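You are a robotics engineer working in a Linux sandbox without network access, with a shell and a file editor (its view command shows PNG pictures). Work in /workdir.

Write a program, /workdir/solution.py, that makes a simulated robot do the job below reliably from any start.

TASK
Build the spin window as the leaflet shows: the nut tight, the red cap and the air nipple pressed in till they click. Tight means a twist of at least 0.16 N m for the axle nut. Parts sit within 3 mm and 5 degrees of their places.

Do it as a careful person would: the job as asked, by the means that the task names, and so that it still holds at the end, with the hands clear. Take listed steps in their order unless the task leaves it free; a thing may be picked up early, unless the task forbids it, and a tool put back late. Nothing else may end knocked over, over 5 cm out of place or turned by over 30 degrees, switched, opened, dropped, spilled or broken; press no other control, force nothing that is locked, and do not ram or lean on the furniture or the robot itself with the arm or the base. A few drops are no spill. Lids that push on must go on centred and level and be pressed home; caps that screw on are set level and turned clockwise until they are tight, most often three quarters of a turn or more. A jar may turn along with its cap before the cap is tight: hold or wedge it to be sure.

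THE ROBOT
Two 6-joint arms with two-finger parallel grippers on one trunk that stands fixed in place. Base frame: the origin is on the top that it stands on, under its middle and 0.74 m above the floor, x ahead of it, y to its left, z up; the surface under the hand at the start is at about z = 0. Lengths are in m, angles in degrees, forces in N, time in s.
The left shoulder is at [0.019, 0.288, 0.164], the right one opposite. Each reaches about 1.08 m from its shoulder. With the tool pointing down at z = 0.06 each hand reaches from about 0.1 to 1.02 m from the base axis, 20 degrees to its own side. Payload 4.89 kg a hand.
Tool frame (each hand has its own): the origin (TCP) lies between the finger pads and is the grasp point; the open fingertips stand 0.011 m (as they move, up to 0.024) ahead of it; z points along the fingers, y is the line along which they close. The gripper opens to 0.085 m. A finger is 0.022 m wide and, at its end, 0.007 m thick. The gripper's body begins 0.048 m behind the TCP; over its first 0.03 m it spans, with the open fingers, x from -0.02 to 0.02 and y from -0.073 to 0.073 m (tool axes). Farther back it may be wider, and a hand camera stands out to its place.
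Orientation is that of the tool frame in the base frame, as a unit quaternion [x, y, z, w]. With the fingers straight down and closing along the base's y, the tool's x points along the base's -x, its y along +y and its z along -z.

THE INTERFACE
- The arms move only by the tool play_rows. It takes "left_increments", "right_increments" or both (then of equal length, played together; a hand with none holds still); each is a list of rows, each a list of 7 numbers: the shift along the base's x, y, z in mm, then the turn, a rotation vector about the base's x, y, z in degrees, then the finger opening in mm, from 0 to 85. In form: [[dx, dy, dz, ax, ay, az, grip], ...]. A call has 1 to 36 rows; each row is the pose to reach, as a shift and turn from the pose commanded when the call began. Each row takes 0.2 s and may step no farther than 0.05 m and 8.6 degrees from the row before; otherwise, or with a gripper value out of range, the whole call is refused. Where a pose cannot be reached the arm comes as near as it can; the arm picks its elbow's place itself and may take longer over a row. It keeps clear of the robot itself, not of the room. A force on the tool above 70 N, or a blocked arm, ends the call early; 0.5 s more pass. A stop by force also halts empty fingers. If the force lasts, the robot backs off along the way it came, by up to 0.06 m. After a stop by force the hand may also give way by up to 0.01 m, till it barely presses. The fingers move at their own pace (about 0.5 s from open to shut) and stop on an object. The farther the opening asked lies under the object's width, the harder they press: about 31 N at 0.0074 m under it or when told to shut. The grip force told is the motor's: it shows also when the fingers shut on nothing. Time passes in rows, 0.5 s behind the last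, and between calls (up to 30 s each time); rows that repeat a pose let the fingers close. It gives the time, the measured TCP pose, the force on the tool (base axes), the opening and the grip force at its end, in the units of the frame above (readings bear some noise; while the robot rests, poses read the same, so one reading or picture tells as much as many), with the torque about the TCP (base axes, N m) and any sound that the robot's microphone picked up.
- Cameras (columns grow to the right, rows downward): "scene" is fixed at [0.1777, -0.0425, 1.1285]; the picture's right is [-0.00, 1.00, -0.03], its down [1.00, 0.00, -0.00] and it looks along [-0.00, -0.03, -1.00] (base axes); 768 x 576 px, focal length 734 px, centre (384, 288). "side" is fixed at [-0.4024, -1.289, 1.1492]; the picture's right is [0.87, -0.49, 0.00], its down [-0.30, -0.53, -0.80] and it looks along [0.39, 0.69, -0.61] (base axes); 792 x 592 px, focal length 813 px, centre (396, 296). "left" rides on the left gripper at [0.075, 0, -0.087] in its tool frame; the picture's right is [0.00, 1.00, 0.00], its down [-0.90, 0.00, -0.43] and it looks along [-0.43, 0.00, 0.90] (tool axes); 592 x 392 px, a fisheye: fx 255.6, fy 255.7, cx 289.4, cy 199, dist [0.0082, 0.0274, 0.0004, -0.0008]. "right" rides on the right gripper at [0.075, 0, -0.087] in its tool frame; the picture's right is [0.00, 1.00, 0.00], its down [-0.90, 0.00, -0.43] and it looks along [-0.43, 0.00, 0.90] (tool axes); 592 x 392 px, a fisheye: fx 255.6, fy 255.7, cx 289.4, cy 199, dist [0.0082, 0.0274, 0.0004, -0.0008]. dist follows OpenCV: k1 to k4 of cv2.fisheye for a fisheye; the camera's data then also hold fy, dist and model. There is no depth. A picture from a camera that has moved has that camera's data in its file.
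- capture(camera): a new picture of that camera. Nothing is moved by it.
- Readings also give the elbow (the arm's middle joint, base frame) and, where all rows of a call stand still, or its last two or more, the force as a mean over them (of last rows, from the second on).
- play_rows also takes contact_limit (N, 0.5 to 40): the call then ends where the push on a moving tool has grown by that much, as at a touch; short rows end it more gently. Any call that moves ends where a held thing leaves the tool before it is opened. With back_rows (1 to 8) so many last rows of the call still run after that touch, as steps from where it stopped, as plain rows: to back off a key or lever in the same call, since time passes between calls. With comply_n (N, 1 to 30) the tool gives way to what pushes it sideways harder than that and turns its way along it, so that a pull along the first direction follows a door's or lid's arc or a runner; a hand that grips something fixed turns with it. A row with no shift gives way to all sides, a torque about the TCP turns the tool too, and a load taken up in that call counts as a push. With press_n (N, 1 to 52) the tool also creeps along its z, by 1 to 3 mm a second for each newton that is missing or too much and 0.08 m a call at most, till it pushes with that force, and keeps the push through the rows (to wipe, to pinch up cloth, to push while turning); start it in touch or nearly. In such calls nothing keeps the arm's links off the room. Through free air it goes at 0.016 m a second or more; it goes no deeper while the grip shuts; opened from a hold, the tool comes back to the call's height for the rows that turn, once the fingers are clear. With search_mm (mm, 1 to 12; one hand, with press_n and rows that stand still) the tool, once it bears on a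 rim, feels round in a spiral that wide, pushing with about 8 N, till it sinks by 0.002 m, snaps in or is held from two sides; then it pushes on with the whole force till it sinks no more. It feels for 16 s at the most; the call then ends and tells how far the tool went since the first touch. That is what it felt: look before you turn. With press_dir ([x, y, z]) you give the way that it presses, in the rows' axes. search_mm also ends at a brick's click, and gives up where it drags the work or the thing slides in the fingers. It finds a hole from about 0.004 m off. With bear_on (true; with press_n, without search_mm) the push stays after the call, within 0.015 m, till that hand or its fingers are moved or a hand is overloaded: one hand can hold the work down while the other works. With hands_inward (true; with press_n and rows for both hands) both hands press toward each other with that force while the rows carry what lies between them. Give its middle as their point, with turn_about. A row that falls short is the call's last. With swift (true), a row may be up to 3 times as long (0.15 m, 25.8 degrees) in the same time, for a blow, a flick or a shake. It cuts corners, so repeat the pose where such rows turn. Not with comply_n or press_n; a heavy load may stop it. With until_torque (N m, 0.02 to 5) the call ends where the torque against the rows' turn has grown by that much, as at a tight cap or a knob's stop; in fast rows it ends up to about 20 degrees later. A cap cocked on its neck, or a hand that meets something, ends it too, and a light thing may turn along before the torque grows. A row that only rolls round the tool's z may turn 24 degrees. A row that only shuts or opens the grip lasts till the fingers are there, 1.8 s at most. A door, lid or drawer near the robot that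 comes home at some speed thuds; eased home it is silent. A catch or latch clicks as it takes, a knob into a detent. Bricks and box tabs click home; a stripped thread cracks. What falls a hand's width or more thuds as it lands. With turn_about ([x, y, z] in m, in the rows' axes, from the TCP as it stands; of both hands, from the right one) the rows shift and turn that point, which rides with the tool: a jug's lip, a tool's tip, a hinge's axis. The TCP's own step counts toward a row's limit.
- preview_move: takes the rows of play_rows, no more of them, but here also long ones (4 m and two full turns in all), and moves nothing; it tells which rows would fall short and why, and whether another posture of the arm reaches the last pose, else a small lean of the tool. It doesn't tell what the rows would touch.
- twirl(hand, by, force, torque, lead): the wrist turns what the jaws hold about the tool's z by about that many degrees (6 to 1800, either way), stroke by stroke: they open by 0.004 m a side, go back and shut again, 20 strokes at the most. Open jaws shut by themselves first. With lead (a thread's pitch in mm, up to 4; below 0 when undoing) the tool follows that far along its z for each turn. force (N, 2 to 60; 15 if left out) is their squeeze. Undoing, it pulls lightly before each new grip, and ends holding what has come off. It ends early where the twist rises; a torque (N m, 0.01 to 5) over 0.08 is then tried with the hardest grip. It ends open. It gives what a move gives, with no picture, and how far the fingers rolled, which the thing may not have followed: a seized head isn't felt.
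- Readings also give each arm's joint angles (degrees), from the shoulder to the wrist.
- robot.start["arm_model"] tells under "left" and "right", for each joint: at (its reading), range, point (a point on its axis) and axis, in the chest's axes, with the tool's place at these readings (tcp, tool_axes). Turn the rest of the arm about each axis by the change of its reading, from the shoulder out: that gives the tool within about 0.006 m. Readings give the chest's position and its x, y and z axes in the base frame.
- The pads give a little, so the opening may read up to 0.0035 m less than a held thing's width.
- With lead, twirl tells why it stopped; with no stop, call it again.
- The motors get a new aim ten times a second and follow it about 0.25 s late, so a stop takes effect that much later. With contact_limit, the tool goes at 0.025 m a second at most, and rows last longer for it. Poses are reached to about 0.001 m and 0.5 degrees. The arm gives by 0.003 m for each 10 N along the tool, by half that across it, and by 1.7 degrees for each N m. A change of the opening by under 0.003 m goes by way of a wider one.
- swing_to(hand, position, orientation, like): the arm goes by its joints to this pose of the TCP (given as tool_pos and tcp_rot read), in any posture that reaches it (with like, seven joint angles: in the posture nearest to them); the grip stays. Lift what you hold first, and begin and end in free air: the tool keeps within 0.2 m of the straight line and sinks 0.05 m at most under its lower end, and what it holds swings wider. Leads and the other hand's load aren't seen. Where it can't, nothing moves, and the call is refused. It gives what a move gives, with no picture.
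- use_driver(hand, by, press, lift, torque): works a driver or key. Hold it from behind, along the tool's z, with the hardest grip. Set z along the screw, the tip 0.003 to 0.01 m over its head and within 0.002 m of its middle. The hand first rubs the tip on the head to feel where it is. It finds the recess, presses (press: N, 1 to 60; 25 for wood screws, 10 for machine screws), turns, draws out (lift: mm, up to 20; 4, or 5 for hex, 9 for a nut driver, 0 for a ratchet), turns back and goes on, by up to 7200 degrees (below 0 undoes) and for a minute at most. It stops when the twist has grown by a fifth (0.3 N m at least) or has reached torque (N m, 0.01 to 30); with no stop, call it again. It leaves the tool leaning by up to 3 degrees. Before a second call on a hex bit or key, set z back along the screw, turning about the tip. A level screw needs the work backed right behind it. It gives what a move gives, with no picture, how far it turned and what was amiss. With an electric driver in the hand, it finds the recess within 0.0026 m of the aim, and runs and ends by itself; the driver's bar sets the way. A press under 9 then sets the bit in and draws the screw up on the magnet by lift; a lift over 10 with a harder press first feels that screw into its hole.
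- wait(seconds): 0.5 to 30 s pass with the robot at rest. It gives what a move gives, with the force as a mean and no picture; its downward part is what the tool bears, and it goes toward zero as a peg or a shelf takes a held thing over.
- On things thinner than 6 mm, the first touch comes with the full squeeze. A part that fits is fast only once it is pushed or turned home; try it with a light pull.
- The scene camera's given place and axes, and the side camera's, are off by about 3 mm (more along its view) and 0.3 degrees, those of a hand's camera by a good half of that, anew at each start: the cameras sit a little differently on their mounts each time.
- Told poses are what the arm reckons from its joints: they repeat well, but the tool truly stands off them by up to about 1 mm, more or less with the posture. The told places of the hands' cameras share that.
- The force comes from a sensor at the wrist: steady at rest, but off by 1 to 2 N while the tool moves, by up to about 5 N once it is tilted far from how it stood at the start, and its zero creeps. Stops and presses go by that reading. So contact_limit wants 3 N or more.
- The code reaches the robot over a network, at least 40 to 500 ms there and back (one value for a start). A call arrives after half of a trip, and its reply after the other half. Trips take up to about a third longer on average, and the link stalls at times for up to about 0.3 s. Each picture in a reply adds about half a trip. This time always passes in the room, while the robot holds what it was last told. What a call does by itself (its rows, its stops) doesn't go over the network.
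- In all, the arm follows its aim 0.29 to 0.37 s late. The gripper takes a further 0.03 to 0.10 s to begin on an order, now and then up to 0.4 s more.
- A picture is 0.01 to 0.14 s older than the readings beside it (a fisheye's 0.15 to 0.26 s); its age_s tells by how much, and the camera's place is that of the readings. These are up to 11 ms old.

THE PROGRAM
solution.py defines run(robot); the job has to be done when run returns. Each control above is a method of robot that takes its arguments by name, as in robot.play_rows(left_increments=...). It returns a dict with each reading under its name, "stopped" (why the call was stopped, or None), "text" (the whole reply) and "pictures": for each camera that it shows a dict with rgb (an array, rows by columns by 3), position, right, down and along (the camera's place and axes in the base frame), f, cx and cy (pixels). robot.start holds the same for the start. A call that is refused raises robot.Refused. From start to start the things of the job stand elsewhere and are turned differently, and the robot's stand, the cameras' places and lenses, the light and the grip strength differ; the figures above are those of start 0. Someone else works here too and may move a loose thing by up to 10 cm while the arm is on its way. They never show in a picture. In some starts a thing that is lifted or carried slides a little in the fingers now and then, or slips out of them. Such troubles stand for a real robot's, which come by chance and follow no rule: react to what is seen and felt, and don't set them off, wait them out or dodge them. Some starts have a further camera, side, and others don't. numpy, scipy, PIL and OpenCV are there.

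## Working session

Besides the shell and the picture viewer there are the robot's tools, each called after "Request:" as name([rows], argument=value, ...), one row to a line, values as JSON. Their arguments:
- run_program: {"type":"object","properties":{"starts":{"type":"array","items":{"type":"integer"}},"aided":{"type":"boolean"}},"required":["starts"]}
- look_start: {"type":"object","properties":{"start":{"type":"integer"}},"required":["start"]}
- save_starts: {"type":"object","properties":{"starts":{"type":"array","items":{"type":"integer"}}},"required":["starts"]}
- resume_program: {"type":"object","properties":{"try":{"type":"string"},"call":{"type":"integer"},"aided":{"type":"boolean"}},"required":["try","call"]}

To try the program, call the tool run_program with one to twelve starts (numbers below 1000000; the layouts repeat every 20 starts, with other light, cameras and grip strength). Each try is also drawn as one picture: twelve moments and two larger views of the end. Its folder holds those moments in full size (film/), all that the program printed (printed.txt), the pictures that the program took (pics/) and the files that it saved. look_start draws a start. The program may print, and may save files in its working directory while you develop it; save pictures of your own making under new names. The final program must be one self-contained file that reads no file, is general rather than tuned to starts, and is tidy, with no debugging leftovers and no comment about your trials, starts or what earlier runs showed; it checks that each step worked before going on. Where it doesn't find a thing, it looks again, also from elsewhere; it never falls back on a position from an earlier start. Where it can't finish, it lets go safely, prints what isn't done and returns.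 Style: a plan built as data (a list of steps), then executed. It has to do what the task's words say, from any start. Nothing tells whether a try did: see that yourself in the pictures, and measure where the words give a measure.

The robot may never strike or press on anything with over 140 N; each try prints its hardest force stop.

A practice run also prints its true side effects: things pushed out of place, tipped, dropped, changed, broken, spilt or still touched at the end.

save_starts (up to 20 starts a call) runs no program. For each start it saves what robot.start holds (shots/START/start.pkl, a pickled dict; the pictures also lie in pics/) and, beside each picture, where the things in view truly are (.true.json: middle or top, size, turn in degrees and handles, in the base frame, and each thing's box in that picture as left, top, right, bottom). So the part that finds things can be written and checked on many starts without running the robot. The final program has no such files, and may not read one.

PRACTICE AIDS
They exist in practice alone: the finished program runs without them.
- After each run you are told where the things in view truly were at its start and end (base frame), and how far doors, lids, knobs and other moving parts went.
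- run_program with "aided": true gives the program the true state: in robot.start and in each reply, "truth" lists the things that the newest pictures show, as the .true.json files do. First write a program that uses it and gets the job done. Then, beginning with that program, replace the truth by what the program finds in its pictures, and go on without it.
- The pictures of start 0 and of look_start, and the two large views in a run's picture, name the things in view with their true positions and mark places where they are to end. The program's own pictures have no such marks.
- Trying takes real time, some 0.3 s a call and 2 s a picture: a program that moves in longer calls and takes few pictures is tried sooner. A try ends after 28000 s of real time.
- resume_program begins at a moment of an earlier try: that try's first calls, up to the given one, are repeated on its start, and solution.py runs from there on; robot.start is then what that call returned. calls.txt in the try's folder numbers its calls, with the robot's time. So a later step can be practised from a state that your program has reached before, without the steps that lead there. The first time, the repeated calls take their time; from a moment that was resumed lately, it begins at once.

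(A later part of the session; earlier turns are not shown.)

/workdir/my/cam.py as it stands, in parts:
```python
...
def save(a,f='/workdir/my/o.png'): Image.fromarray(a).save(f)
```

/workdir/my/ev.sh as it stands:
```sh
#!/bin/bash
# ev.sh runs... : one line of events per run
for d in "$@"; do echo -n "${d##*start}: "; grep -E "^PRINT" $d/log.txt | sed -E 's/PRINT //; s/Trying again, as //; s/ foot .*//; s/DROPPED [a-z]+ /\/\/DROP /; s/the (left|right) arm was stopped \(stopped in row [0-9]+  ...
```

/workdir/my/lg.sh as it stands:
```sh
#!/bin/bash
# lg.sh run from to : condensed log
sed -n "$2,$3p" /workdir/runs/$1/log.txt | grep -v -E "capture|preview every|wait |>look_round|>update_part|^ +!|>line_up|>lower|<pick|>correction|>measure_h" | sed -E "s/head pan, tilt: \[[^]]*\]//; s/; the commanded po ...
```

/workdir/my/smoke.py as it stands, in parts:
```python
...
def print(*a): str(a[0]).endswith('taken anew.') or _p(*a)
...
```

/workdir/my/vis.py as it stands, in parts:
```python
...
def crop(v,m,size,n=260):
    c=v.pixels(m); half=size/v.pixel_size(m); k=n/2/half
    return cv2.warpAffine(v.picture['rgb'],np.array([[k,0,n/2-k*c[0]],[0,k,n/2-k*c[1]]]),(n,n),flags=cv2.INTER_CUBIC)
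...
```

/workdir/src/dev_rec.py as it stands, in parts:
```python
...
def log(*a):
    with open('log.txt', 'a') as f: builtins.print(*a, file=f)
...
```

Request:
run_program(starts=[100,101,102,103,105,108,110,112,115,117,118,119], aided=true)

```text
start 100: the program ran to its end; ended at 1023 s after 670 calls; force stops 0; side effects: sw glass is still touched; sw nut is still touched; picture: runs/016_start100/film.png
truly, at the start (base frame, m): window housing middle [0.272, -0.034, 0.036], turned -167.0 degrees; motor stator middle [0.089, 0.082, 0.007], turned -155.0 degrees; ball bearing middle [0.185, 0.125, 0.018], turned -90.0 degrees; bearing spacer middle [0.255, 0.125, 0.02], turned -90.0 degrees; ball bearing middle [0.185, 0.188, 0.018], turned -90.0 degrees; rotor middle [0.295, 0.363, 0.027], turned 38.0 degrees; glass disc middle [0.319, -0.247, 0.022], turned -93.0 degrees; guard ring middle [0.242, -0.45, 0.02], turned -123.0 degrees; axle nut middle [0.183, -0.2, 0.024], turned 44.0 degrees; hub cap middle [0.056, -0.16, 0.009], turned -66.0 degrees; air nipple middle [0.062, -0.061, 0.021], turned -80.0 degrees; blue t-shirt middle [0.519, -0.443, 0.044], its own corners (two of the hem, then the upper outer ends) [[0.518, -0.32, 0.002], [0.526, -0.462, 0.001], [0.423, -0.341, 0.001], [0.576, -0.371, 0.001]], the middle of its top edge [0.485, -0.58, 0.005], 13% lying open; grey t-shirt middle [0.514, 0.352, 0.054], its own corners (two of the hem, then the upper outer ends) [[0.485, 0.264, 0.002], [0.503, 0.312, 0.001], [0.575, 0.249, 0.017], [0.557, 0.28, 0.005]], the middle of its top edge [0.519, 0.382, 0.098], 10% lying open; leaflet middle [0.557, -0.079, 0.133], turned -86.0 degrees; glass board middle [0.266, -0.322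, 0.01], turned -93.0 degrees
truly, at the end (base frame, m): window housing middle [0.272, -0.034, 0.036], turned -167.0 degrees; motor stator middle [0.292, -0.029, 0.019], turned -109.0 degrees; ball bearing middle [0.292, -0.029, 0.032], turned -101.0 degrees; bearing spacer middle [0.292, -0.029, 0.042], turned -102.0 degrees; ball bearing middle [0.292, -0.029, 0.052], turned -112.0 degrees; rotor middle [0.292, -0.029, 0.04], turned -8.0 degrees; glass disc middle [0.291, -0.029, 0.07], turned -67.0 degrees; guard ring middle [0.242, -0.45, 0.02], turned -123.0 degrees; axle nut middle [0.292, -0.03, 0.072], turned 54.0 degrees; hub cap middle [0.198, 0.258, 0.026], turned 8.0 degrees; air nipple middle [0.062, -0.061, 0.021], turned -80.0 degrees; motor board middle [0.255, 0.185, 0.011], turned -90.0 degrees; grey t-shirt middle [0.514, 0.352, 0.054], its own corners (two of the hem, then the upper outer ends) [[0.485, 0.264, 0.002], [0.503, 0.312, 0.001], [0.575, 0.249, 0.017], [0.557, 0.28, 0.005]], the middle of its top edge [0.519, 0.382, 0.098], 10% lying open
Stopping, as the right arm was stopped (stopped in row 8 (right hand): the arm was blocked (forearm on something outside); the commanded pose is now the measured one).
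The hand may not be clear, as the right arm was stopped (stopped in row 8 (right hand): the arm was blocked (forearm on something outside); the commanded pose is now the measured one).
Not done: hub cap, guard ring, air nipple

start 101: the program ran to its end; ended at 1541 s after 976 calls; force stops 0; side effects: none; picture: runs/016_start101/film.png
truly, at the start (base frame, m): window housing middle [0.168, -0.132, 0.036], turned -174.0 degrees; motor stator middle [0.407, 0.099, 0.015], turned 178.0 degrees; ball bearing middle [0.235, 0.025, 0.018], turned -90.0 degrees; bearing spacer middle [0.305, 0.025, 0.02], turned -90.0 degrees; ball bearing middle [0.235, 0.088, 0.018], turned -90.0 degrees; rotor middle [0.281, 0.203, 0.032], turned 30.0 degrees; glass disc middle [0.371, -0.236, 0.011], turned -149.0 degrees; guard ring middle [0.363, -0.563, 0.019], turned -9.0 degrees; axle nut middle [0.404, -0.438, 0.024], turned 124.0 degrees; hub cap middle [0.151, -0.269, 0.009], turned 16.0 degrees; air nipple middle [0.178, 0.128, 0.021], turned 95.0 degrees; leaflet middle [0.574, -0.109, 0.133], turned -93.0 degrees; blue t-shirt middle [0.569, -0.543, 0.044], its own corners (two of the hem, then the upper outer ends) [[0.568, -0.42, 0.002], [0.576, -0.562, 0.001], [0.473, -0.441, 0.001], [0.626, -0.471, 0.001]], the middle of its top edge [0.535, -0.679, 0.005], 13% lying open; grey t-shirt middle [0.564, 0.252, 0.054], its own corners (two of the hem, then the upper outer ends) [[0.535, 0.164, 0.002], [0.553, 0.212, 0.001], [0.625, 0.149, 0.017], [0.607, 0.18, 0.005]], the middle of its top edge [0.569, 0.282, 0.098], 10% lying open; glass board middle [0.305, -0.42, 0.01], turned -90.0 degrees; motor board middle [0.305, 0.085, 0.011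], turned -90.0 degrees
truly, at the end (base frame, m): window housing middle [0.169, -0.126, 0.036], turned -173.0 degrees; ball bearing middle [0.189, -0.123, 0.052], turned -145.0 degrees; bearing spacer middle [0.189, -0.123, 0.042], turned 62.0 degrees; ball bearing middle [0.189, -0.124, 0.032], turned -118.0 degrees; glass disc middle [0.189, -0.123, 0.066], turned -98.0 degrees; guard ring middle [0.363, -0.563, 0.019], turned -9.0 degrees; axle nut middle [0.189, -0.123, 0.072], turned -178.0 degrees; hub cap middle [0.339, -0.1, 0.018], turned -9.0 degrees; air nipple middle [0.178, 0.128, 0.021], turned 95.0 degrees; grey t-shirt middle [0.564, 0.252, 0.054], its own corners (two of the hem, then the upper outer ends) [[0.535, 0.164, 0.002], [0.553, 0.212, 0.001], [0.625, 0.149, 0.017], [0.607, 0.18, 0.005]], the middle of its top edge [0.569, 0.282, 0.098], 10% lying open; motor board middle [0.305, 0.085, 0.011], turned -90.0 degrees
Stopping, as the hub cap has to be stood up and taken anew.
Not done: hub cap, guard ring, air nipple

start 102: the program ran to its end; ended at 1032 s after 564 calls; force stops 0; side effects: none; picture: runs/016_start102/film.png
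truly, at the start (base frame, m): window housing middle [0.23, -0.018, 0.036], turned 1.0 degrees; motor stator middle [0.188, 0.133, 0.007], turned -4.0 degrees; ball bearing middle [0.28, 0.132, 0.018], turned -92.0 degrees; bearing spacer middle [0.35, 0.13, 0.02], turned -92.0 degrees; ball bearing middle [0.282, 0.195, 0.018], turned -92.0 degrees; rotor middle [0.322, 0.265, 0.035], turned -68.0 degrees; glass disc middle [0.405, -0.242, 0.022], turned -90.0 degrees; guard ring middle [0.396, -0.462, 0.02], turned 54.0 degrees; axle nut middle [0.31, -0.199, 0.024], turned -56.0 degrees; hub cap middle [0.212, -0.33, 0.009], turned -102.0 degrees; air nipple middle [0.418, 0.091, 0.029], turned -108.0 degrees; grey t-shirt middle [0.614, 0.352, 0.054], its own corners (two of the hem, then the upper outer ends) [[0.585, 0.264, 0.002], [0.603, 0.312, 0.001], [0.676, 0.249, 0.017], [0.657, 0.279, 0.005]], the middle of its top edge [0.619, 0.381, 0.098], 10% lying open; leaflet middle [0.636, -0.03, 0.133], turned -97.0 degrees; glass board middle [0.355, -0.32, 0.01], turned -90.0 degrees; blue t-shirt middle [0.619, -0.443, 0.044], its own corners (two of the hem, then the upper outer ends) [[0.618, -0.32, 0.002], [0.626, -0.462, 0.001], [0.523, -0.342, 0.001], [0.676, -0.372, 0.001]], the middle of its top edge [0.585, -0.58, 0.005], 13% lying open; motor board middle [0.352, 0.19, 0.011], turned -92.0 degrees
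truly, at the end (base frame, m): window housing middle [0.23, -0.018, 0.036], turned 1.0 degrees; motor stator middle [0.21, -0.018, 0.019], turned -20.0 degrees; ball bearing middle [0.21, -0.018, 0.032], turned -100.0 degrees; bearing spacer middle [0.286, 0.076, 0.009], turned -1.0 degrees; ball bearing middle [0.281, 0.185, 0.018], turned -91.0 degrees; rotor middle [0.32, 0.256, 0.035], turned -67.0 degrees; glass disc middle [0.405, -0.242, 0.022], turned -90.0 degrees; guard ring middle [0.396, -0.462, 0.02], turned 54.0 degrees; axle nut middle [0.31, -0.199, 0.024], turned -56.0 degrees; hub cap middle [0.212, -0.33, 0.009], turned -102.0 degrees; air nipple middle [0.419, 0.084, 0.029], turned -107.0 degrees; grey t-shirt middle [0.614, 0.352, 0.054], its own corners (two of the hem, then the upper outer ends) [[0.585, 0.264, 0.002], [0.603, 0.312, 0.001], [0.676, 0.249, 0.017], [0.657, 0.279, 0.005]], the middle of its top edge [0.619, 0.381, 0.098], 10% lying open; motor board middle [0.351, 0.182, 0.011], turned -91.0 degrees
Stopping, as the fingers met something beside the bearing spacer.
Not done: bearing spacer, ball bearing, rotor, glass disc, axle nut, hub cap, guard ring, air nipple

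start 103: the program ran to its end; ended at 2017 s after 1140 calls; force stops 0; side effects: none; picture: runs/016_start103/film.png
truly, at the start (base frame, m): window housing middle [0.334, -0.104, 0.036], turned -94.0 degrees; motor stator middle [0.393, 0.196, 0.015], turned -104.0 degrees; ball bearing middle [0.288, 0.078, 0.018], turned -93.0 degrees; bearing spacer middle [0.358, 0.074, 0.02], turned -93.0 degrees; ball bearing middle [0.291, 0.141, 0.018], turned -93.0 degrees; rotor middle [0.139, 0.14, 0.027], turned -59.0 degrees; glass disc middle [0.388, -0.293, 0.022], turned -89.0 degrees; guard ring middle [0.371, -0.496, 0.02], turned -96.0 degrees; axle nut middle [0.276, -0.249, 0.024], turned -108.0 degrees; hub cap middle [0.463, -0.108, 0.009], turned 135.0 degrees; air nipple middle [0.217, -0.102, 0.021], turned 23.0 degrees; blue t-shirt middle [0.619, -0.493, 0.044], its own corners (two of the hem, then the upper outer ends) [[0.618, -0.37, 0.002], [0.626, -0.512, 0.001], [0.523, -0.391, 0.001], [0.676, -0.421, 0.001]], the middle of its top edge [0.585, -0.629, 0.005], 13% lying open; leaflet middle [0.638, -0.068, 0.133], turned -94.0 degrees; grey t-shirt middle [0.614, 0.302, 0.054], its own corners (two of the hem, then the upper outer ends) [[0.585, 0.214, 0.002], [0.603, 0.262, 0.001], [0.675, 0.199, 0.017], [0.657, 0.23, 0.005]], the middle of its top edge [0.619, 0.332, 0.098], 10% lying open; motor board middle [0.361, 0.134, 0.011], turned -93.0 degrees; glass board middle [0.339, -0.371, 0.01], turned -89.0 degrees
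truly, at the end (base frame, m): window housing middle [0.324, -0.103, 0.036], turned -90.0 degrees; motor stator middle [0.324, -0.083, 0.019], turned -90.0 degrees; ball bearing middle [0.324, -0.083, 0.052], turned -122.0 degrees; bearing spacer middle [0.324, -0.083, 0.042], turned 3.0 degrees; ball bearing middle [0.324, -0.083, 0.032], turned -108.0 degrees; rotor middle [0.323, -0.083, 0.04], turned -104.0 degrees; glass disc middle [0.323, -0.083, 0.066], turned -134.0 degrees; guard ring middle [0.324, -0.084, 0.054], turned 133.0 degrees; axle nut middle [0.324, -0.083, 0.072], turned -73.0 degrees; hub cap middle [0.324, -0.083, 0.086], turned -89.0 degrees; air nipple middle [0.323, -0.177, 0.041], turned -1.0 degrees; glass board middle [0.339, -0.371, 0.01], turned -89.0 degrees; blue t-shirt middle [0.619, -0.493, 0.044], its own corners (two of the hem, then the upper outer ends) [[0.618, -0.37, 0.002], [0.626, -0.512, 0.001], [0.523, -0.391, 0.001], [0.676, -0.421, 0.001]], the middle of its top edge [0.585, -0.629, 0.005], 13% lying open
The spin window is built.

start 105: the program ran to its end; ended at 2165 s after 1629 calls; force stops 11, the hardest at 113 N; side effects: ts blue was pushed out of place; ts grey was pushed out of place; picture: runs/016_start105/film.png
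truly, at the start (base frame, m): window housing middle [0.283, -0.086, 0.036], turned -20.0 degrees; motor stator middle [0.082, 0.132, 0.007], turned -21.0 degrees; ball bearing middle [0.181, 0.078, 0.018], turned -92.0 degrees; bearing spacer middle [0.251, 0.075, 0.02], turned -92.0 degrees; ball bearing middle [0.184, 0.141, 0.018], turned -92.0 degrees; rotor middle [0.385, 0.096, 0.033], turned -107.0 degrees; glass disc middle [0.304, -0.303, 0.022], turned -94.0 degrees; guard ring middle [0.231, -0.465, 0.02], turned -92.0 degrees; axle nut middle [0.109, -0.107, 0.016], turned 1.0 degrees; hub cap middle [0.212, -0.255, 0.017], turned -58.0 degrees; air nipple middle [0.314, 0.097, 0.029], turned 20.0 degrees; grey t-shirt middle [0.514, 0.302, 0.054], its own corners (two of the hem, then the upper outer ends) [[0.485, 0.214, 0.002], [0.503, 0.262, 0.001], [0.575, 0.199, 0.017], [0.557, 0.23, 0.005]], the middle of its top edge [0.519, 0.332, 0.098], 10% lying open; leaflet middle [0.549, -0.082, 0.133], turned -95.0 degrees; blue t-shirt middle [0.519, -0.493, 0.044], its own corners (two of the hem, then the upper outer ends) [[0.518, -0.37, 0.002], [0.526, -0.512, 0.001], [0.423, -0.391, 0.001], [0.576, -0.421, 0.001]], the middle of its top edge [0.485, -0.63, 0.005], 13% lying open; motor board middle [0.253, 0.135, 0.011], turned -92.0 degrees; glass board middle [0.249, -0.377, 0.01], turned -94.0 degrees
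truly, at the end (base frame, m): window housing middle [0.283, -0.086, 0.036], turned -20.0 degrees; motor stator middle [0.176, 0.015, 0.007], turned 93.0 degrees; ball bearing middle [0.181, 0.078, 0.018], turned -92.0 degrees; bearing spacer middle [0.251, 0.075, 0.02], turned -92.0 degrees; ball bearing middle [0.184, 0.141, 0.018], turned -92.0 degrees; rotor middle [0.385, 0.096, 0.033], turned -107.0 degrees; glass disc middle [0.304, -0.303, 0.022], turned -94.0 degrees; guard ring middle [0.231, -0.465, 0.02], turned -92.0 degrees; axle nut middle [0.109, -0.107, 0.016], turned 1.0 degrees; hub cap middle [0.212, -0.255, 0.017], turned -58.0 degrees; air nipple middle [0.314, 0.097, 0.029], turned 20.0 degrees; grey t-shirt middle [0.534, 0.314, 0.044], its own corners (two of the hem, then the upper outer ends) [[0.485, 0.214, 0.002], [0.503, 0.262, 0.002], [0.594, 0.204, 0.022], [0.554, 0.227, 0.005]], the middle of its top edge [0.592, 0.375, 0.055], 13% lying open; motor board middle [0.253, 0.135, 0.011], turned -92.0 degrees
Stopping, as the motor stator was not found.
Not done: motor stator, ball bearing, bearing spacer, ball bearing, rotor, glass disc, axle nut, hub cap, guard ring, air nipple

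start 108: the program ran to its end; ended at 1340 s after 893 calls; force stops 0; side effects: none; picture: runs/016_start108/film.png
truly, at the start (base frame, m): window housing middle [0.235, -0.05, 0.036], turned -90.0 degrees; motor stator middle [0.106, 0.051, 0.007], turned 127.0 degrees; ball bearing middle [0.185, 0.125, 0.018], turned -90.0 degrees; bearing spacer middle [0.255, 0.125, 0.02], turned -90.0 degrees; ball bearing middle [0.185, 0.188, 0.018], turned -90.0 degrees; rotor middle [0.139, 0.3, 0.032], turned -18.0 degrees; glass disc middle [0.172, -0.312, 0.016], turned 85.0 degrees; guard ring middle [0.306, -0.408, 0.02], turned -94.0 degrees; axle nut middle [0.395, 0.001, 0.016], turned -54.0 degrees; hub cap middle [0.122, -0.106, 0.009], turned -144.0 degrees; air nipple middle [0.41, 0.216, 0.021], turned -122.0 degrees; leaflet middle [0.556, -0.046, 0.133], turned -85.0 degrees; grey t-shirt middle [0.514, 0.352, 0.054], its own corners (two of the hem, then the upper outer ends) [[0.485, 0.264, 0.002], [0.503, 0.312, 0.001], [0.576, 0.249, 0.017], [0.557, 0.279, 0.005]], the middle of its top edge [0.519, 0.381, 0.098], 10% lying open; motor board middle [0.255, 0.185, 0.011], turned -90.0 degrees; blue t-shirt middle [0.519, -0.443, 0.044], its own corners (two of the hem, then the upper outer ends) [[0.518, -0.32, 0.002], [0.526, -0.462, 0.001], [0.423, -0.342, 0.001], [0.576, -0.372, 0.001]], the middle of its top edge [0.485, -0.58, 0.005], 13% lying open
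truly, at the end (base frame, m): window housing middle [0.235, -0.05, 0.036], turned -90.0 degrees; motor stator middle [0.235, -0.029, 0.019], turned -141.0 degrees; ball bearing middle [0.234, -0.03, 0.032], turned -103.0 degrees; bearing spacer middle [0.235, -0.03, 0.042], turned -112.0 degrees; ball bearing middle [0.234, -0.03, 0.052], turned -114.0 degrees; rotor middle [0.235, -0.03, 0.04], turned 31.0 degrees; glass disc middle [0.235, -0.03, 0.066], turned 36.0 degrees; guard ring middle [0.235, -0.03, 0.054], turned 136.0 degrees; axle nut middle [0.235, -0.03, 0.072], turned 106.0 degrees; hub cap middle [0.235, -0.03, 0.087], turned -178.0 degrees; air nipple middle [0.235, -0.124, 0.041], turned -61.0 degrees; blue t-shirt middle [0.519, -0.443, 0.044], its own corners (two of the hem, then the upper outer ends) [[0.518, -0.32, 0.002], [0.526, -0.462, 0.001], [0.423, -0.342, 0.001], [0.576, -0.372, 0.001]], the middle of its top edge [0.485, -0.58, 0.005], 13% lying open; glass board middle [0.271, -0.341, 0.01], turned -94.0 degrees; leaflet middle [0.581, -0.048, 0.133], turned -91.0 degrees
The spin window is built.

start 110: the program ran to its end; ended at 1388 s after 863 calls; force stops 0; side effects: none; picture: runs/016_start110/film.png
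truly, at the start (base frame, m): window housing middle [0.321, -0.101, 0.036], turned 88.0 degrees; motor stator middle [0.347, 0.221, 0.015], turned 26.0 degrees; ball bearing middle [0.299, 0.064, 0.018], turned -87.0 degrees; bearing spacer middle [0.369, 0.068, 0.02], turned -87.0 degrees; ball bearing middle [0.296, 0.127, 0.018], turned -87.0 degrees; rotor middle [0.214, 0.198, 0.027], turned -171.0 degrees; glass disc middle [0.246, -0.446, 0.016], turned 96.0 degrees; guard ring middle [0.395, -0.437, 0.02], turned -90.0 degrees; axle nut middle [0.438, -0.312, 0.024], turned 171.0 degrees; hub cap middle [0.148, -0.247, 0.009], turned -18.0 degrees; air nipple middle [0.445, -0.019, 0.021], turned -154.0 degrees; leaflet middle [0.653, -0.126, 0.133], turned -87.0 degrees; motor board middle [0.366, 0.128, 0.011], turned -87.0 degrees; blue t-shirt middle [0.619, -0.493, 0.044], its own corners (two of the hem, then the upper outer ends) [[0.618, -0.37, 0.002], [0.626, -0.512, 0.001], [0.523, -0.391, 0.001], [0.676, -0.421, 0.001]], the middle of its top edge [0.585, -0.629, 0.005], 13% lying open; glass board middle [0.355, -0.373, 0.01], turned -90.0 degrees; grey t-shirt middle [0.614, 0.302, 0.054], its own corners (two of the hem, then the upper outer ends) [[0.585, 0.214, 0.002], [0.603, 0.262, 0.001], [0.675, 0.199, 0.017], [0.657, 0.23, 0.005]], the middle of its top edge [0.619, 0.332, 0.098], 10% lying open
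truly, at the end (base frame, m): window housing middle [0.321, -0.101, 0.036], turned 87.0 degrees; motor stator middle [0.32, -0.121, 0.019], turned 9.0 degrees; ball bearing middle [0.339, -0.159, 0.016], turned 98.0 degrees; bearing spacer middle [0.32, -0.121, 0.042], turned -104.0 degrees; ball bearing middle [0.32, -0.121, 0.032], turned -96.0 degrees; rotor middle [0.32, -0.12, 0.039], turned 174.0 degrees; glass disc middle [0.32, -0.12, 0.065], turned -61.0 degrees; guard ring middle [0.32, -0.121, 0.054], turned 150.0 degrees; axle nut middle [0.32, -0.121, 0.072], turned -56.0 degrees; hub cap middle [0.32, -0.121, 0.087], turned -42.0 degrees; air nipple middle [0.324, -0.027, 0.041], turned -83.0 degrees; glass board middle [0.355, -0.373, 0.01], turned -90.0 degrees; blue t-shirt middle [0.619, -0.493, 0.044], its own corners (two of the hem, then the upper outer ends) [[0.618, -0.37, 0.002], [0.626, -0.512, 0.001], [0.523, -0.391, 0.001], [0.676, -0.421, 0.001]], the middle of its top edge [0.585, -0.629, 0.005], 13% lying open; leaflet middle [0.653, -0.126, 0.133], turned -87.0 degrees
The spin window is built.

start 112: the program ran to its end; ended at 1318 s after 879 calls; force stops 0; side effects: none; picture: runs/016_start112/film.png
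truly, at the start (base frame, m): window housing middle [0.312, 0.058, 0.036], turned 154.0 degrees; motor stator middle [0.296, 0.432, 0.007], turned 23.0 degrees; ball bearing middle [0.235, 0.225, 0.018], turned -90.0 degrees; bearing spacer middle [0.305, 0.225, 0.02], turned -90.0 degrees; ball bearing middle [0.235, 0.288, 0.018], turned -90.0 degrees; rotor middle [0.415, 0.379, 0.033], turned -139.0 degrees; glass disc middle [0.179, -0.284, 0.016], turned -13.0 degrees; guard ring middle [0.345, -0.253, 0.02], turned -94.0 degrees; axle nut middle [0.116, 0.131, 0.016], turned -124.0 degrees; hub cap middle [0.172, -0.111, 0.014], turned 56.0 degrees; air nipple middle [0.151, 0.226, 0.021], turned 137.0 degrees; leaflet middle [0.589, 0.031, 0.133], turned -90.0 degrees; grey t-shirt middle [0.564, 0.452, 0.054], its own corners (two of the hem, then the upper outer ends) [[0.535, 0.364, 0.002], [0.553, 0.412, 0.001], [0.626, 0.349, 0.017], [0.607, 0.379, 0.005]], the middle of its top edge [0.569, 0.481, 0.098], 10% lying open; motor board middle [0.305, 0.285, 0.011], turned -90.0 degrees; blue t-shirt middle [0.569, -0.343, 0.044], its own corners (two of the hem, then the upper outer ends) [[0.568, -0.22, 0.002], [0.576, -0.362, 0.001], [0.473, -0.242, 0.001], [0.626, -0.272, 0.001]], the middle of its top edge [0.535, -0.48, 0.005], 13% lying open
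truly, at the end (base frame, m): window housing middle [0.312, 0.058, 0.036], turned 154.0 degrees; motor stator middle [0.33, 0.049, 0.019], turned 24.0 degrees; ball bearing middle [0.329, 0.049, 0.032], turned -108.0 degrees; bearing spacer middle [0.329, 0.049, 0.042], turned 135.0 degrees; ball bearing middle [0.329, 0.049, 0.052], turned -62.0 degrees; rotor middle [0.329, 0.049, 0.04], turned 124.0 degrees; glass disc middle [0.329, 0.049, 0.066], turned 59.0 degrees; guard ring middle [0.33, 0.049, 0.054], turned -134.0 degrees; axle nut middle [0.33, 0.049, 0.072], turned -180.0 degrees; hub cap middle [0.33, 0.049, 0.087], turned 2.0 degrees; air nipple middle [0.245, 0.09, 0.041], turned 1.0 degrees; blue t-shirt middle [0.569, -0.343, 0.044], its own corners (two of the hem, then the upper outer ends) [[0.568, -0.22, 0.002], [0.576, -0.362, 0.001], [0.473, -0.242, 0.001], [0.626, -0.272, 0.001]], the middle of its top edge [0.535, -0.48, 0.005], 13% lying open; glass board middle [0.3, -0.227, 0.01], turned -92.0 degrees
The spin window is built.

start 115: the program ran to its end; ended at 1541 s after 1051 calls; force stops 1, the hardest at 75 N; side effects: none; picture: runs/016_start115/film.png
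truly, at the start (base frame, m): window housing middle [0.276, -0.006, 0.036], turned -81.0 degrees; motor stator middle [0.365, 0.334, 0.015], turned -54.0 degrees; ball bearing middle [0.235, 0.175, 0.018], turned -90.0 degrees; bearing spacer middle [0.305, 0.175, 0.02], turned -90.0 degrees; ball bearing middle [0.235, 0.238, 0.018], turned -90.0 degrees; rotor middle [0.242, 0.329, 0.035], turned -177.0 degrees; glass disc middle [0.349, -0.201, 0.022], turned -90.0 degrees; guard ring middle [0.321, -0.421, 0.02], turned 25.0 degrees; axle nut middle [0.433, 0.029, 0.016], turned -36.0 degrees; hub cap middle [0.1, -0.054, 0.009], turned 49.0 degrees; air nipple middle [0.379, 0.131, 0.021], turned -13.0 degrees; leaflet middle [0.599, 0.041, 0.133], turned -90.0 degrees; grey t-shirt middle [0.564, 0.402, 0.054], its own corners (two of the hem, then the upper outer ends) [[0.535, 0.314, 0.002], [0.553, 0.362, 0.001], [0.626, 0.299, 0.017], [0.607, 0.329, 0.005]], the middle of its top edge [0.569, 0.431, 0.098], 10% lying open; motor board middle [0.305, 0.235, 0.011], turned -90.0 degrees; blue t-shirt middle [0.569, -0.393, 0.044], its own corners (two of the hem, then the upper outer ends) [[0.568, -0.27, 0.002], [0.576, -0.412, 0.001], [0.473, -0.292, 0.001], [0.626, -0.322, 0.001]], the middle of its top edge [0.535, -0.53, 0.005], 13% lying open; glass board middle [0.299, -0.279, 0.01], turned -90.0 degrees
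truly, at the end (base frame, m): window housing middle [0.276, -0.006, 0.036], turned -81.0 degrees; motor stator middle [0.315, 0.145, 0.015], turned 7.0 degrees; ball bearing middle [0.235, 0.175, 0.018], turned -90.0 degrees; bearing spacer middle [0.305, 0.175, 0.02], turned -90.0 degrees; ball bearing middle [0.235, 0.238, 0.018], turned -90.0 degrees; rotor middle [0.242, 0.329, 0.035], turned -177.0 degrees; glass disc middle [0.349, -0.201, 0.022], turned -90.0 degrees; guard ring middle [0.321, -0.421, 0.02], turned 25.0 degrees; axle nut middle [0.433, 0.029, 0.016], turned -36.0 degrees; hub cap middle [0.1, -0.054, 0.009], turned 49.0 degrees; air nipple middle [0.379, 0.131, 0.021], turned -13.0 degrees; blue t-shirt middle [0.569, -0.393, 0.044], its own corners (two of the hem, then the upper outer ends) [[0.568, -0.27, 0.002], [0.576, -0.412, 0.001], [0.473, -0.292, 0.001], [0.626, -0.322, 0.001]], the middle of its top edge [0.535, -0.53, 0.005], 13% lying open; glass board middle [0.299, -0.279, 0.01], turned -90.0 degrees
Stopping, as the motor stator was not found.
Not done: motor stator, ball bearing, bearing spacer, ball bearing, rotor, glass disc, axle nut, hub cap, guard ring, air nipple

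start 117: the program ran to its end; ended at 1242 s after 699 calls; force stops 0; side effects: none; picture: runs/016_start117/film.png
truly, at the start (base frame, m): window housing middle [0.3, -0.001, 0.036], turned 10.0 degrees; motor stator middle [0.167, 0.269, 0.011], turned -137.0 degrees; ball bearing middle [0.237, 0.196, 0.018], turned -91.0 degrees; bearing spacer middle [0.307, 0.195, 0.02], turned -91.0 degrees; ball bearing middle [0.238, 0.259, 0.018], turned -91.0 degrees; rotor middle [0.383, 0.308, 0.035], turned 125.0 degrees; glass disc middle [0.354, -0.206, 0.022], turned -90.0 degrees; guard ring middle [0.275, -0.385, 0.02], turned 77.0 degrees; axle nut middle [0.194, -0.182, 0.024], turned -7.0 degrees; hub cap middle [0.109, -0.135, 0.009], turned 143.0 degrees; air nipple middle [0.303, 0.273, 0.029], turned 93.0 degrees; leaflet middle [0.593, 0.033, 0.133], turned -89.0 degrees; grey t-shirt middle [0.564, 0.402, 0.054], its own corners (two of the hem, then the upper outer ends) [[0.535, 0.314, 0.002], [0.553, 0.362, 0.001], [0.626, 0.299, 0.017], [0.607, 0.329, 0.005]], the middle of its top edge [0.569, 0.431, 0.098], 10% lying open; blue t-shirt middle [0.569, -0.393, 0.044], its own corners (two of the hem, then the upper outer ends) [[0.568, -0.27, 0.002], [0.576, -0.412, 0.001], [0.473, -0.292, 0.001], [0.626, -0.322, 0.001]], the middle of its top edge [0.535, -0.53, 0.005], 13% lying open; glass board middle [0.305, -0.284, 0.01], turned -90.0 degrees; motor board middle [0.308, 0.255, 0.011], turned -91.0 degrees
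truly, at the end (base frame, m): window housing middle [0.3, 0.0, 0.036], turned 10.0 degrees; motor stator middle [0.28, -0.004, 0.019], turned -107.0 degrees; ball bearing middle [0.28, -0.004, 0.052], turned -110.0 degrees; bearing spacer middle [0.28, -0.004, 0.042], turned -73.0 degrees; ball bearing middle [0.28, -0.004, 0.032], turned -73.0 degrees; rotor middle [0.28, -0.004, 0.04], turned 58.0 degrees; glass disc middle [0.28, -0.004, 0.066], turned -169.0 degrees; guard ring middle [0.28, -0.004, 0.054], turned -89.0 degrees; axle nut middle [0.28, -0.004, 0.072], turned 31.0 degrees; hub cap middle [0.28, -0.004, 0.086], turned 172.0 degrees; air nipple middle [0.372, 0.013, 0.041], turned -15.0 degrees; grey t-shirt middle [0.564, 0.402, 0.054], its own corners (two of the hem, then the upper outer ends) [[0.535, 0.314, 0.002], [0.553, 0.362, 0.001], [0.626, 0.299, 0.017], [0.607, 0.329, 0.005]], the middle of its top edge [0.569, 0.431, 0.098], 10% lying open; motor board middle [0.308, 0.255, 0.011], turned -91.0 degrees
The spin window is built.

start 118: the program ran to its end; ended at 870 s after 1451 calls; force stops 0; side effects: sw cap is still touched; picture: runs/016_start118/film.png
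truly, at the start (base frame, m): window housing middle [0.249, -0.063, 0.036], turned -7.0 degrees; motor stator middle [0.459, 0.158, 0.007], turned 158.0 degrees; ball bearing middle [0.235, 0.075, 0.018], turned -90.0 degrees; bearing spacer middle [0.305, 0.075, 0.02], turned -90.0 degrees; ball bearing middle [0.235, 0.138, 0.018], turned -90.0 degrees; rotor middle [0.204, 0.239, 0.033], turned -144.0 degrees; glass disc middle [0.355, -0.292, 0.022], turned -90.0 degrees; guard ring middle [0.332, -0.468, 0.02], turned -105.0 degrees; axle nut middle [0.19, -0.242, 0.024], turned 123.0 degrees; hub cap middle [0.205, -0.436, 0.017], turned 44.0 degrees; air nipple middle [0.404, -0.133, 0.021], turned -92.0 degrees; blue t-shirt middle [0.569, -0.493, 0.044], its own corners (two of the hem, then the upper outer ends) [[0.568, -0.37, 0.002], [0.576, -0.512, 0.001], [0.473, -0.392, 0.001], [0.626, -0.422, 0.001]], the middle of its top edge [0.535, -0.63, 0.005], 13% lying open; leaflet middle [0.586, -0.106, 0.133], turned -94.0 degrees; grey t-shirt middle [0.564, 0.302, 0.054], its own corners (two of the hem, then the upper outer ends) [[0.535, 0.214, 0.002], [0.553, 0.262, 0.001], [0.626, 0.199, 0.017], [0.607, 0.229, 0.005]], the middle of its top edge [0.569, 0.331, 0.098], 10% lying open; setting block middle [0.491, 0.015, 0.767], turned -90.0 degrees; motor board middle [0.305, 0.135, 0.011], turned -90.0 degrees
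truly, at the end (base frame, m): window housing middle [0.248, -0.062, 0.036], turned -7.0 degrees; motor stator middle [0.228, -0.06, 0.019], turned 151.0 degrees; ball bearing middle [0.229, -0.06, 0.052], turned -90.0 degrees; bearing spacer middle [0.229, -0.06, 0.042], turned -120.0 degrees; ball bearing middle [0.229, -0.06, 0.032], turned -98.0 degrees; rotor middle [0.229, -0.06, 0.04], turned 151.0 degrees; glass disc middle [0.228, -0.059, 0.066], turned -63.0 degrees; guard ring middle [0.332, -0.468, 0.02], turned -105.0 degrees; axle nut middle [0.228, -0.06, 0.072], turned 150.0 degrees; hub cap middle [0.205, -0.436, 0.02], turned 44.0 degrees; air nipple middle [0.404, -0.133, 0.021], turned -92.0 degrees; glass board middle [0.305, -0.37, 0.01], turned -90.0 degrees; blue t-shirt middle [0.569, -0.493, 0.044], its own corners (two of the hem, then the upper outer ends) [[0.568, -0.37, 0.002], [0.576, -0.512, 0.001], [0.473, -0.392, 0.001], [0.626, -0.422, 0.001]], the middle of its top edge [0.535, -0.63, 0.005], 13% lying open
Stopping, as there is no room to put the hub cap down.
The hand may not be clear, as there is no room to put the hub cap down.
Not done: hub cap, guard ring, air nipple

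start 119: the program ran to its end; ended at 1123 s after 766 calls; force stops 0; side effects: none; picture: runs/016_start119/film.png
truly, at the start (base frame, m): window housing middle [0.235, -0.02, 0.036], turned -13.0 degrees; motor stator middle [0.16, 0.291, 0.007], turned 117.0 degrees; ball bearing middle [0.245, 0.184, 0.018], turned -89.0 degrees; bearing spacer middle [0.315, 0.186, 0.02], turned -89.0 degrees; ball bearing middle [0.244, 0.247, 0.018], turned -89.0 degrees; rotor middle [0.095, 0.161, 0.027], turned -32.0 degrees; glass disc middle [0.355, -0.192, 0.022], turned -90.0 degrees; guard ring middle [0.311, -0.395, 0.02], turned -83.0 degrees; axle nut middle [0.06, -0.234, 0.016], turned 97.0 degrees; hub cap middle [0.458, 0.048, 0.009], turned -74.0 degrees; air nipple middle [0.401, 0.114, 0.021], turned -4.0 degrees; leaflet middle [0.611, -0.04, 0.133], turned -91.0 degrees; grey t-shirt middle [0.564, 0.402, 0.054], its own corners (two of the hem, then the upper outer ends) [[0.535, 0.314, 0.002], [0.553, 0.362, 0.001], [0.626, 0.299, 0.017], [0.607, 0.329, 0.005]], the middle of its top edge [0.569, 0.431, 0.098], 10% lying open; blue t-shirt middle [0.569, -0.393, 0.044], its own corners (two of the hem, then the upper outer ends) [[0.568, -0.27, 0.002], [0.576, -0.412, 0.001], [0.473, -0.292, 0.001], [0.626, -0.322, 0.001]], the middle of its top edge [0.535, -0.53, 0.005], 13% lying open; glass board middle [0.305, -0.27, 0.01], turned -90.0 degrees; collet board middle [0.495, 0.375, 0.709], turned -90.0 degrees
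truly, at the end (base frame, m): window housing middle [0.235, -0.02, 0.036], turned -13.0 degrees; motor stator middle [0.216, -0.016, 0.019], turned 171.0 degrees; ball bearing middle [0.215, -0.016, 0.052], turned -98.0 degrees; bearing spacer middle [0.215, -0.016, 0.042], turned -80.0 degrees; ball bearing middle [0.215, -0.016, 0.032], turned -98.0 degrees; rotor middle [0.215, -0.016, 0.04], turned -77.0 degrees; glass disc middle [0.215, -0.017, 0.066], turned -135.0 degrees; guard ring middle [0.215, -0.016, 0.054], turned 137.0 degrees; axle nut middle [0.216, -0.016, 0.072], turned 79.0 degrees; hub cap middle [0.216, -0.016, 0.086], turned 107.0 degrees; air nipple middle [0.307, -0.037, 0.041], turned 15.0 degrees; blue t-shirt middle [0.569, -0.393, 0.044], its own corners (two of the hem, then the upper outer ends) [[0.568, -0.27, 0.002], [0.576, -0.412, 0.001], [0.473, -0.292, 0.001], [0.626, -0.322, 0.001]], the middle of its top edge [0.535, -0.53, 0.005], 13% lying open; glass board middle [0.305, -0.27, 0.01], turned -90.0 degrees; end mill board middle [0.495, -0.345, 0.717], turned -90.0 degrees
The spin window is built.
```

```bash
cd /workdir; my/ev.sh runs/016_* | cut -c1-560
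```

```text
100: //DROP stator,empty,stand,//DROP nut,empty,moved,stand,//DROP cap,empty,the right arm did not arrive,met,stand,11x the arm was blocked (forearm on something out,Stopping, as the arm was blocked (forearm on ,2x the arm was blocked (forearm on something out,The hand may not be clear, as the arm was blo,Not done: hub cap, guard ring, air nipple,
101: //DROP spacer,empty,2x stand,2x empty,DROPPED rotor,empty,SLIP,moved,//DROP cap,empty,11x the right arm did not arrive,stand,2x the left arm did not arrive,Stopping, as stand,Not done: hub cap, guard ring, air nipple,
102: //DROP spacer,empty,moved,13x met,Stopping, as met,Not done: bearing spacer, ball bearing, rotor,
103: empty,SLIP,moved,//DROP spacer,empty,2x met,2x stand,DROPPED rotor,empty,SLIP,//DROP cap,empty,moved,3x met,stand,moved,2x stand,//DROP nipple,empty,stand,empty,The spin window is built,
105: //DROP stator,empty,the force on the tool passed its limit at 70 ,the force on the tool passed its limit at 94 ,the force on the tool passed its limit at 76 ,the force on the tool passed its limit at 92 ,the force on the tool passed its limit at 86 ,the force on the tool passed its limit at 84 ,the force on the tool passed its limit at 87 ,the left arm did not arrive,the force on the tool passed its limit at 78 ,the force on the tool passed its limit at 113,moved,the right arm did not arrive,the force on the tool passed its limit at 82 ,the force on
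108: empty,moved,//DROP stator,empty,stand,DROPPED rotor,empty,//DROP nut,empty,moved,stand,//DROP nipple,empty,moved,stand,empty,The spin window is built,
110: //DROP stator,empty,SLIP,DROPPED rotor,empty,is not seen in the fingers,stand,SLIP,moved,did not go in,//DROP nut,empty,//DROP nipple,empty,The spin window is built,
112: //DROP spacer,empty,moved,stand,SLIP,moved,empty,//DROP nut,empty,moved,stand,//DROP cap,empty,//DROP nipple,2x empty,The spin window is built,
115: //DROP stator,empty,the right arm did not arrive,the force on the tool passed its limit at 75 ,the right arm did not arrive,2x the left arm did not arrive,Stopping, as was not found,Not done: motor stator, ball bearing, bearing,
117: //DROP stator,empty,stand,DROPPED rotor,empty,//DROP nut,empty,//DROP nipple,empty,The spin window is built,
118: //DROP stator,empty,//DROP nut,empty,the left arm did not arrive,Stopping, as there is no room to put down,The hand may not be clear, as there is no roo,Not done: hub cap, guard ring, air nipple,
119: //DROP spacer,empty,DROPPED rotor,empty,stand,//DROP cap,empty,moved,2x stand,//DROP nipple,empty,The spin window is built,
```

```bash
cd /workdir; cat > my/at.sh <<'E'
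#!/bin/bash
# at.sh run pattern before after [nth] [width]
n=$(grep -n -E "$2" /workdir/runs/$1/log.txt | sed -n "${5:-1}p" | cut -d: -f1)
/workdir/my/lg.sh $1 $((n-$3)) $((n+$4)) 400 | sed -E "s/t=[0-9.]+ play //; s/\{'contact_limit': 4.0\}/CL/; s/stopped in row/STOP/; s/\((left|right) hand\)//; s/([0-9])\.[0-9]+([],])/\1\2/g; s/, /,/g" | cut -c1-${6:-150}
E
chmod +x my/at.sh; my/at.sh 016_start118 "PRINT.*did not arrive" 42 6 1 190
```

```text
 SEEN 1 hub cap foot [ 204.82 -436.3 8. ] tilt 0.0 m 0.89 c 0.98 | [ 207.38 -437.92 7] tilt 14.3 m 0.89 c 0.98
 <update_part hub cap foot [ 204.82 -436.3 8. ] tilt 0.0 m 0.89
 >pick 
 #485 preview left hand would fall short: row 1,2,3,4,5,6,7,8 (row row 1: the arm would meet the other arm; short by 0.003 m and 4.0 degr
 #486 preview left hand would fall short: row 1,2,3,4,5,6 (row 1: the row 1: the arm would meet the other arm; short by 0.01 m and 3.0 degre
 #487 preview left hand would fall short: row 1,2,3,4,5,6,7,8,9,1 row 1: the arm would meet the other arm; short by 0.002 m and 4.0 degr
 #488 preview left hand would fall short: row 1,2,3,4,5,6,7,8,9,1 row 1: the arm would meet the other arm; short by 0.001 m and 4.0 degr
 #489 preview left hand would fall short: row 1,2,3,4,5,6 (row 1: the row 1: the arm would meet the other arm; short by 0.009 m and 4.0 degr
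 #490 preview left hand would fall short: row 1,2,3,4,5,6,7,8,9,1 row 1: the arm would meet the other arm; short by 0.001 m and 4.0 degr
 #491 preview left hand would fall short: row 8,9,10,11,12,13,14,15 row 8: the arm would meet the other arm; short by 0.0 m and 4.0 degree
 #492 preview left hand would fall short: row 8,9,10,11,12,13,14,15 row 8: the arm would meet the other arm; short by 0.0 m and 3.0 degree
 #493 preview left hand would fall short: row 8,9,10,11,12,13,14,15 row 8: the arm would meet the other arm; short by 0.001 m and 5.0 degr
 #494 preview left hand would fall short: row 1,2,3,4,5,6,7,8,9,1 row 1: the arm would meet the other arm; short by 0.001 m and 4.0 degr
 #495 preview left hand would fall short: row 8,9,10,11,12,13,14,15 row 8: the arm would meet the other arm; short by 0.002 m and 9.0 degr
 #496 preview left hand would fall short: row 8,9,10,11,12,13,14,15 row 8: the arm would meet the other arm; short by 0.0 m and 3.0 degree
 #497 preview left hand would fall short: row 1,2,3,4,5,6,7,8 (row row 1: the arm would meet the other arm; short by 0.003 m and 4.0 degr
 #498 preview left hand would fall short: row 1,2,3,4,5,6,7,8,9,1 row 1: the arm would meet the other arm; short by 0.001 m and 4.0 degr
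 #499 preview left hand would fall short: row 1,2,3,4,5,6,7,8,9,1 row 1: the arm would meet the other arm; short by 0.001 m and 4.0 degr
 #500 preview left hand would fall short: row 8,9,10,11,12,13,14,15 row 8: the arm would meet the other arm; short by 0.001 m and 4.0 degr
 #501 preview left hand would fall short: row 8,9,10,11,12,13,14,15 row 8: the arm would meet the other arm; short by 0.001 m and 8.0 degr
 #502 preview left hand would fall short: row 1,2,3,4,5,6,7,8,9,1 row 1: the arm would meet the other arm; short by 0.002 m and 4.0 degr
 #503 preview left hand would fall short: row 1,2,3,4,5,6,7,8,9,1 row 1: the arm would meet the other arm; short by 0.001 m and 4.0 degr
 #504 preview left hand would fall short: row 8,9,10,11,12,13,14,15 row 8: the arm would meet the other arm; short by 0.001 m and 5.0 degr
 #505 preview left hand would fall short: row 8,9,10,11,12,13,14,15 row 8: the arm would meet the other arm; short by 0.001 m and 6.0 degr
 #507 l 2x[0,0,0,0,0,0,52] -> [224,-439,139] F [-0,0,-0] g 52.4 0.1
 #508 l 6x[-4,2,-71,1,17,8,52] -> [219,-436,68] F [-0,0,0] g 52.0 0.1
 SEEN 2 hub cap foot [ 204.7 -436.22 8] tilt 0.0 m 0.91 c 0.98 | [ 206.89 -437.61 9] tilt 15.8 m 0.92 c 0.99
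 <update_part hub cap foot [ 204.7 -436.22 8] tilt 0.0 m 0.91
 >take 
 #511 l 1x[-2,-0,-7,0,0,0,52] -> [217,-437,60] F [0,0,-0] g 52.0 0.1
 #512 l 8x[-7,1,-24,-0,-0,-0,52] CL -> [210,-436,36] F [0,0,-0] g 52.0 0.0
 #513 l 2x[0,0,0,0,0,0,28] -> [210,-436,36] F [0,0,-0] g 35.5 25.3
 #514 l 4x[-0,0,25,-0,-0,0,28] -> [210,-436,39] F [-0,0,-0] g 35.5 25.4 left hand out of reach,approached as far as the arm can: row 2 (row 2: the arm would meet the other arm; short by 0.00
 #515 l 3x[0,0,21,-0,-0,0,28] -> [210,-436,39] F [0,0,-0] g 35.5 25.6 left hand out of reach,approached as far as the arm can: row 1 (row 1: the arm would meet the other arm; short by 0.006 
PRINT Trying again,as the left arm did not arrive.
 >put_down
 #516 preview left hand would fall short: row 1,2,3,4,5,6,7,8,9,1 row 1: the arm would meet the other arm; short by 0.015 m and 0.0 degr
 #517 preview left hand would fall short: row 1,2,3,4,5,6,7,8,9,1 row 1: the arm would meet the other arm; short by 0.014 m and 0.0 degr
 #518 preview left hand would fall short: row 1,2,3,4,5,6,7,8,9,1 row 1: the arm would meet the other arm; short by 0.015 m and 0.0 degr
 #519 preview left hand would fall short: row 1,2,3,4,5,6,7,8,9,1 row 1: the arm would meet the other arm; short by 0.015 m and 0.0 degr
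 #520 preview left hand would fall short: row 1,2,3,4,5,6,7,8,9,1 row 1: the arm would meet the other arm; short by 0.014 m and 0.0 degr
```

```bash
cd /workdir; my/at.sh 012_start58 ">place hub cap" 0 50 1 130 | grep -v "SEEN" | head -24; echo; my/at.sh 016_start118 ">place hub cap" 0 32 1 130 | grep -v SEEN | head -14; grep -c "meet the other arm" runs/01[2-6]*/log.txt | grep -v ":0" | sed 's/runs.//; s/.log.txt//' | tr '\n' ' '
```

```text
 >place hub cap
 #474 r 34x[-609,-636,132,-0,0,-171,85] -> [-381,-694,269] F [1,0,-0] g 84.8 0.0
 #475 l 24x[801,-275,0,-0,-0,-148,29] -> [419,419,269] F [0,0,-0] g 29.2 0.1
 #476 l 2x[0,0,0,0,0,0,85] -> [419,419,269] F [0,0,-0] g 85.2 0.0
 #477 preview left hand would fall short: row 30,31,32 (row 30: the arm row 30: the arm would meet the other arm; short by 0.015 m
 #478 preview left hand would fall short: row 30 (row 30: the arm would me row 30: the arm would meet the other arm; short by 0.01
 #480 l 21x[-195,-858,-129,0,-0,10,85] -> [224,-438,139] F [-0,0,-0] g 85.2 0.0
 #483 preview left hand would fall short: row 1,2,3,4,5,6,7,8,9,1 row 1: the arm would meet the other arm; short by 0.001 m and 4.
 #484 preview left hand would fall short: row 1,2,3,4,5,6,7,8,9,1 row 1: the arm would meet the other arm; short by 0.004 m and 4.
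 <update_part hub cap foot [ 204.82 -436.3 8. ] tilt 0.0 m 0.89
 >pick 
 #485 preview left hand would fall short: row 1,2,3,4,5,6,7,8 (row row 1: the arm would meet the other arm; short by 0.003 m and 4
 #486 preview left hand would fall short: row 1,2,3,4,5,6 (row 1: the row 1: the arm would meet the other arm; short by 0.01 m and
 #487 preview left hand would fall short: row 1,2,3,4,5,6,7,8,9,1 row 1: the arm would meet the other arm; short by 0.002 m and 4.
012_start47:20 012_start48:42 013_start60:2 013_start62:11 013_start68:26 015_start87:3 015_start91:1 016_start108:26 016_start112:4 016_start118:963 # notes (dev)
```

```bash
cd /workdir; ls runs/016_start118/film | tail -5; python - <<'E'
from PIL import Image
im=Image.open('/workdir/runs/016_start118/film.png'); print(im.size)
w,h=im.size; im.crop((0,int(h*0.55),w,h)).resize((1100,int(1100*h*0.45/w))).save('/workdir/my/o.png')
E
```

```text
07_345s.png
08_492s.png
09_613s.png
10_800s.png
11_870s.png
(1280, 1000)
```

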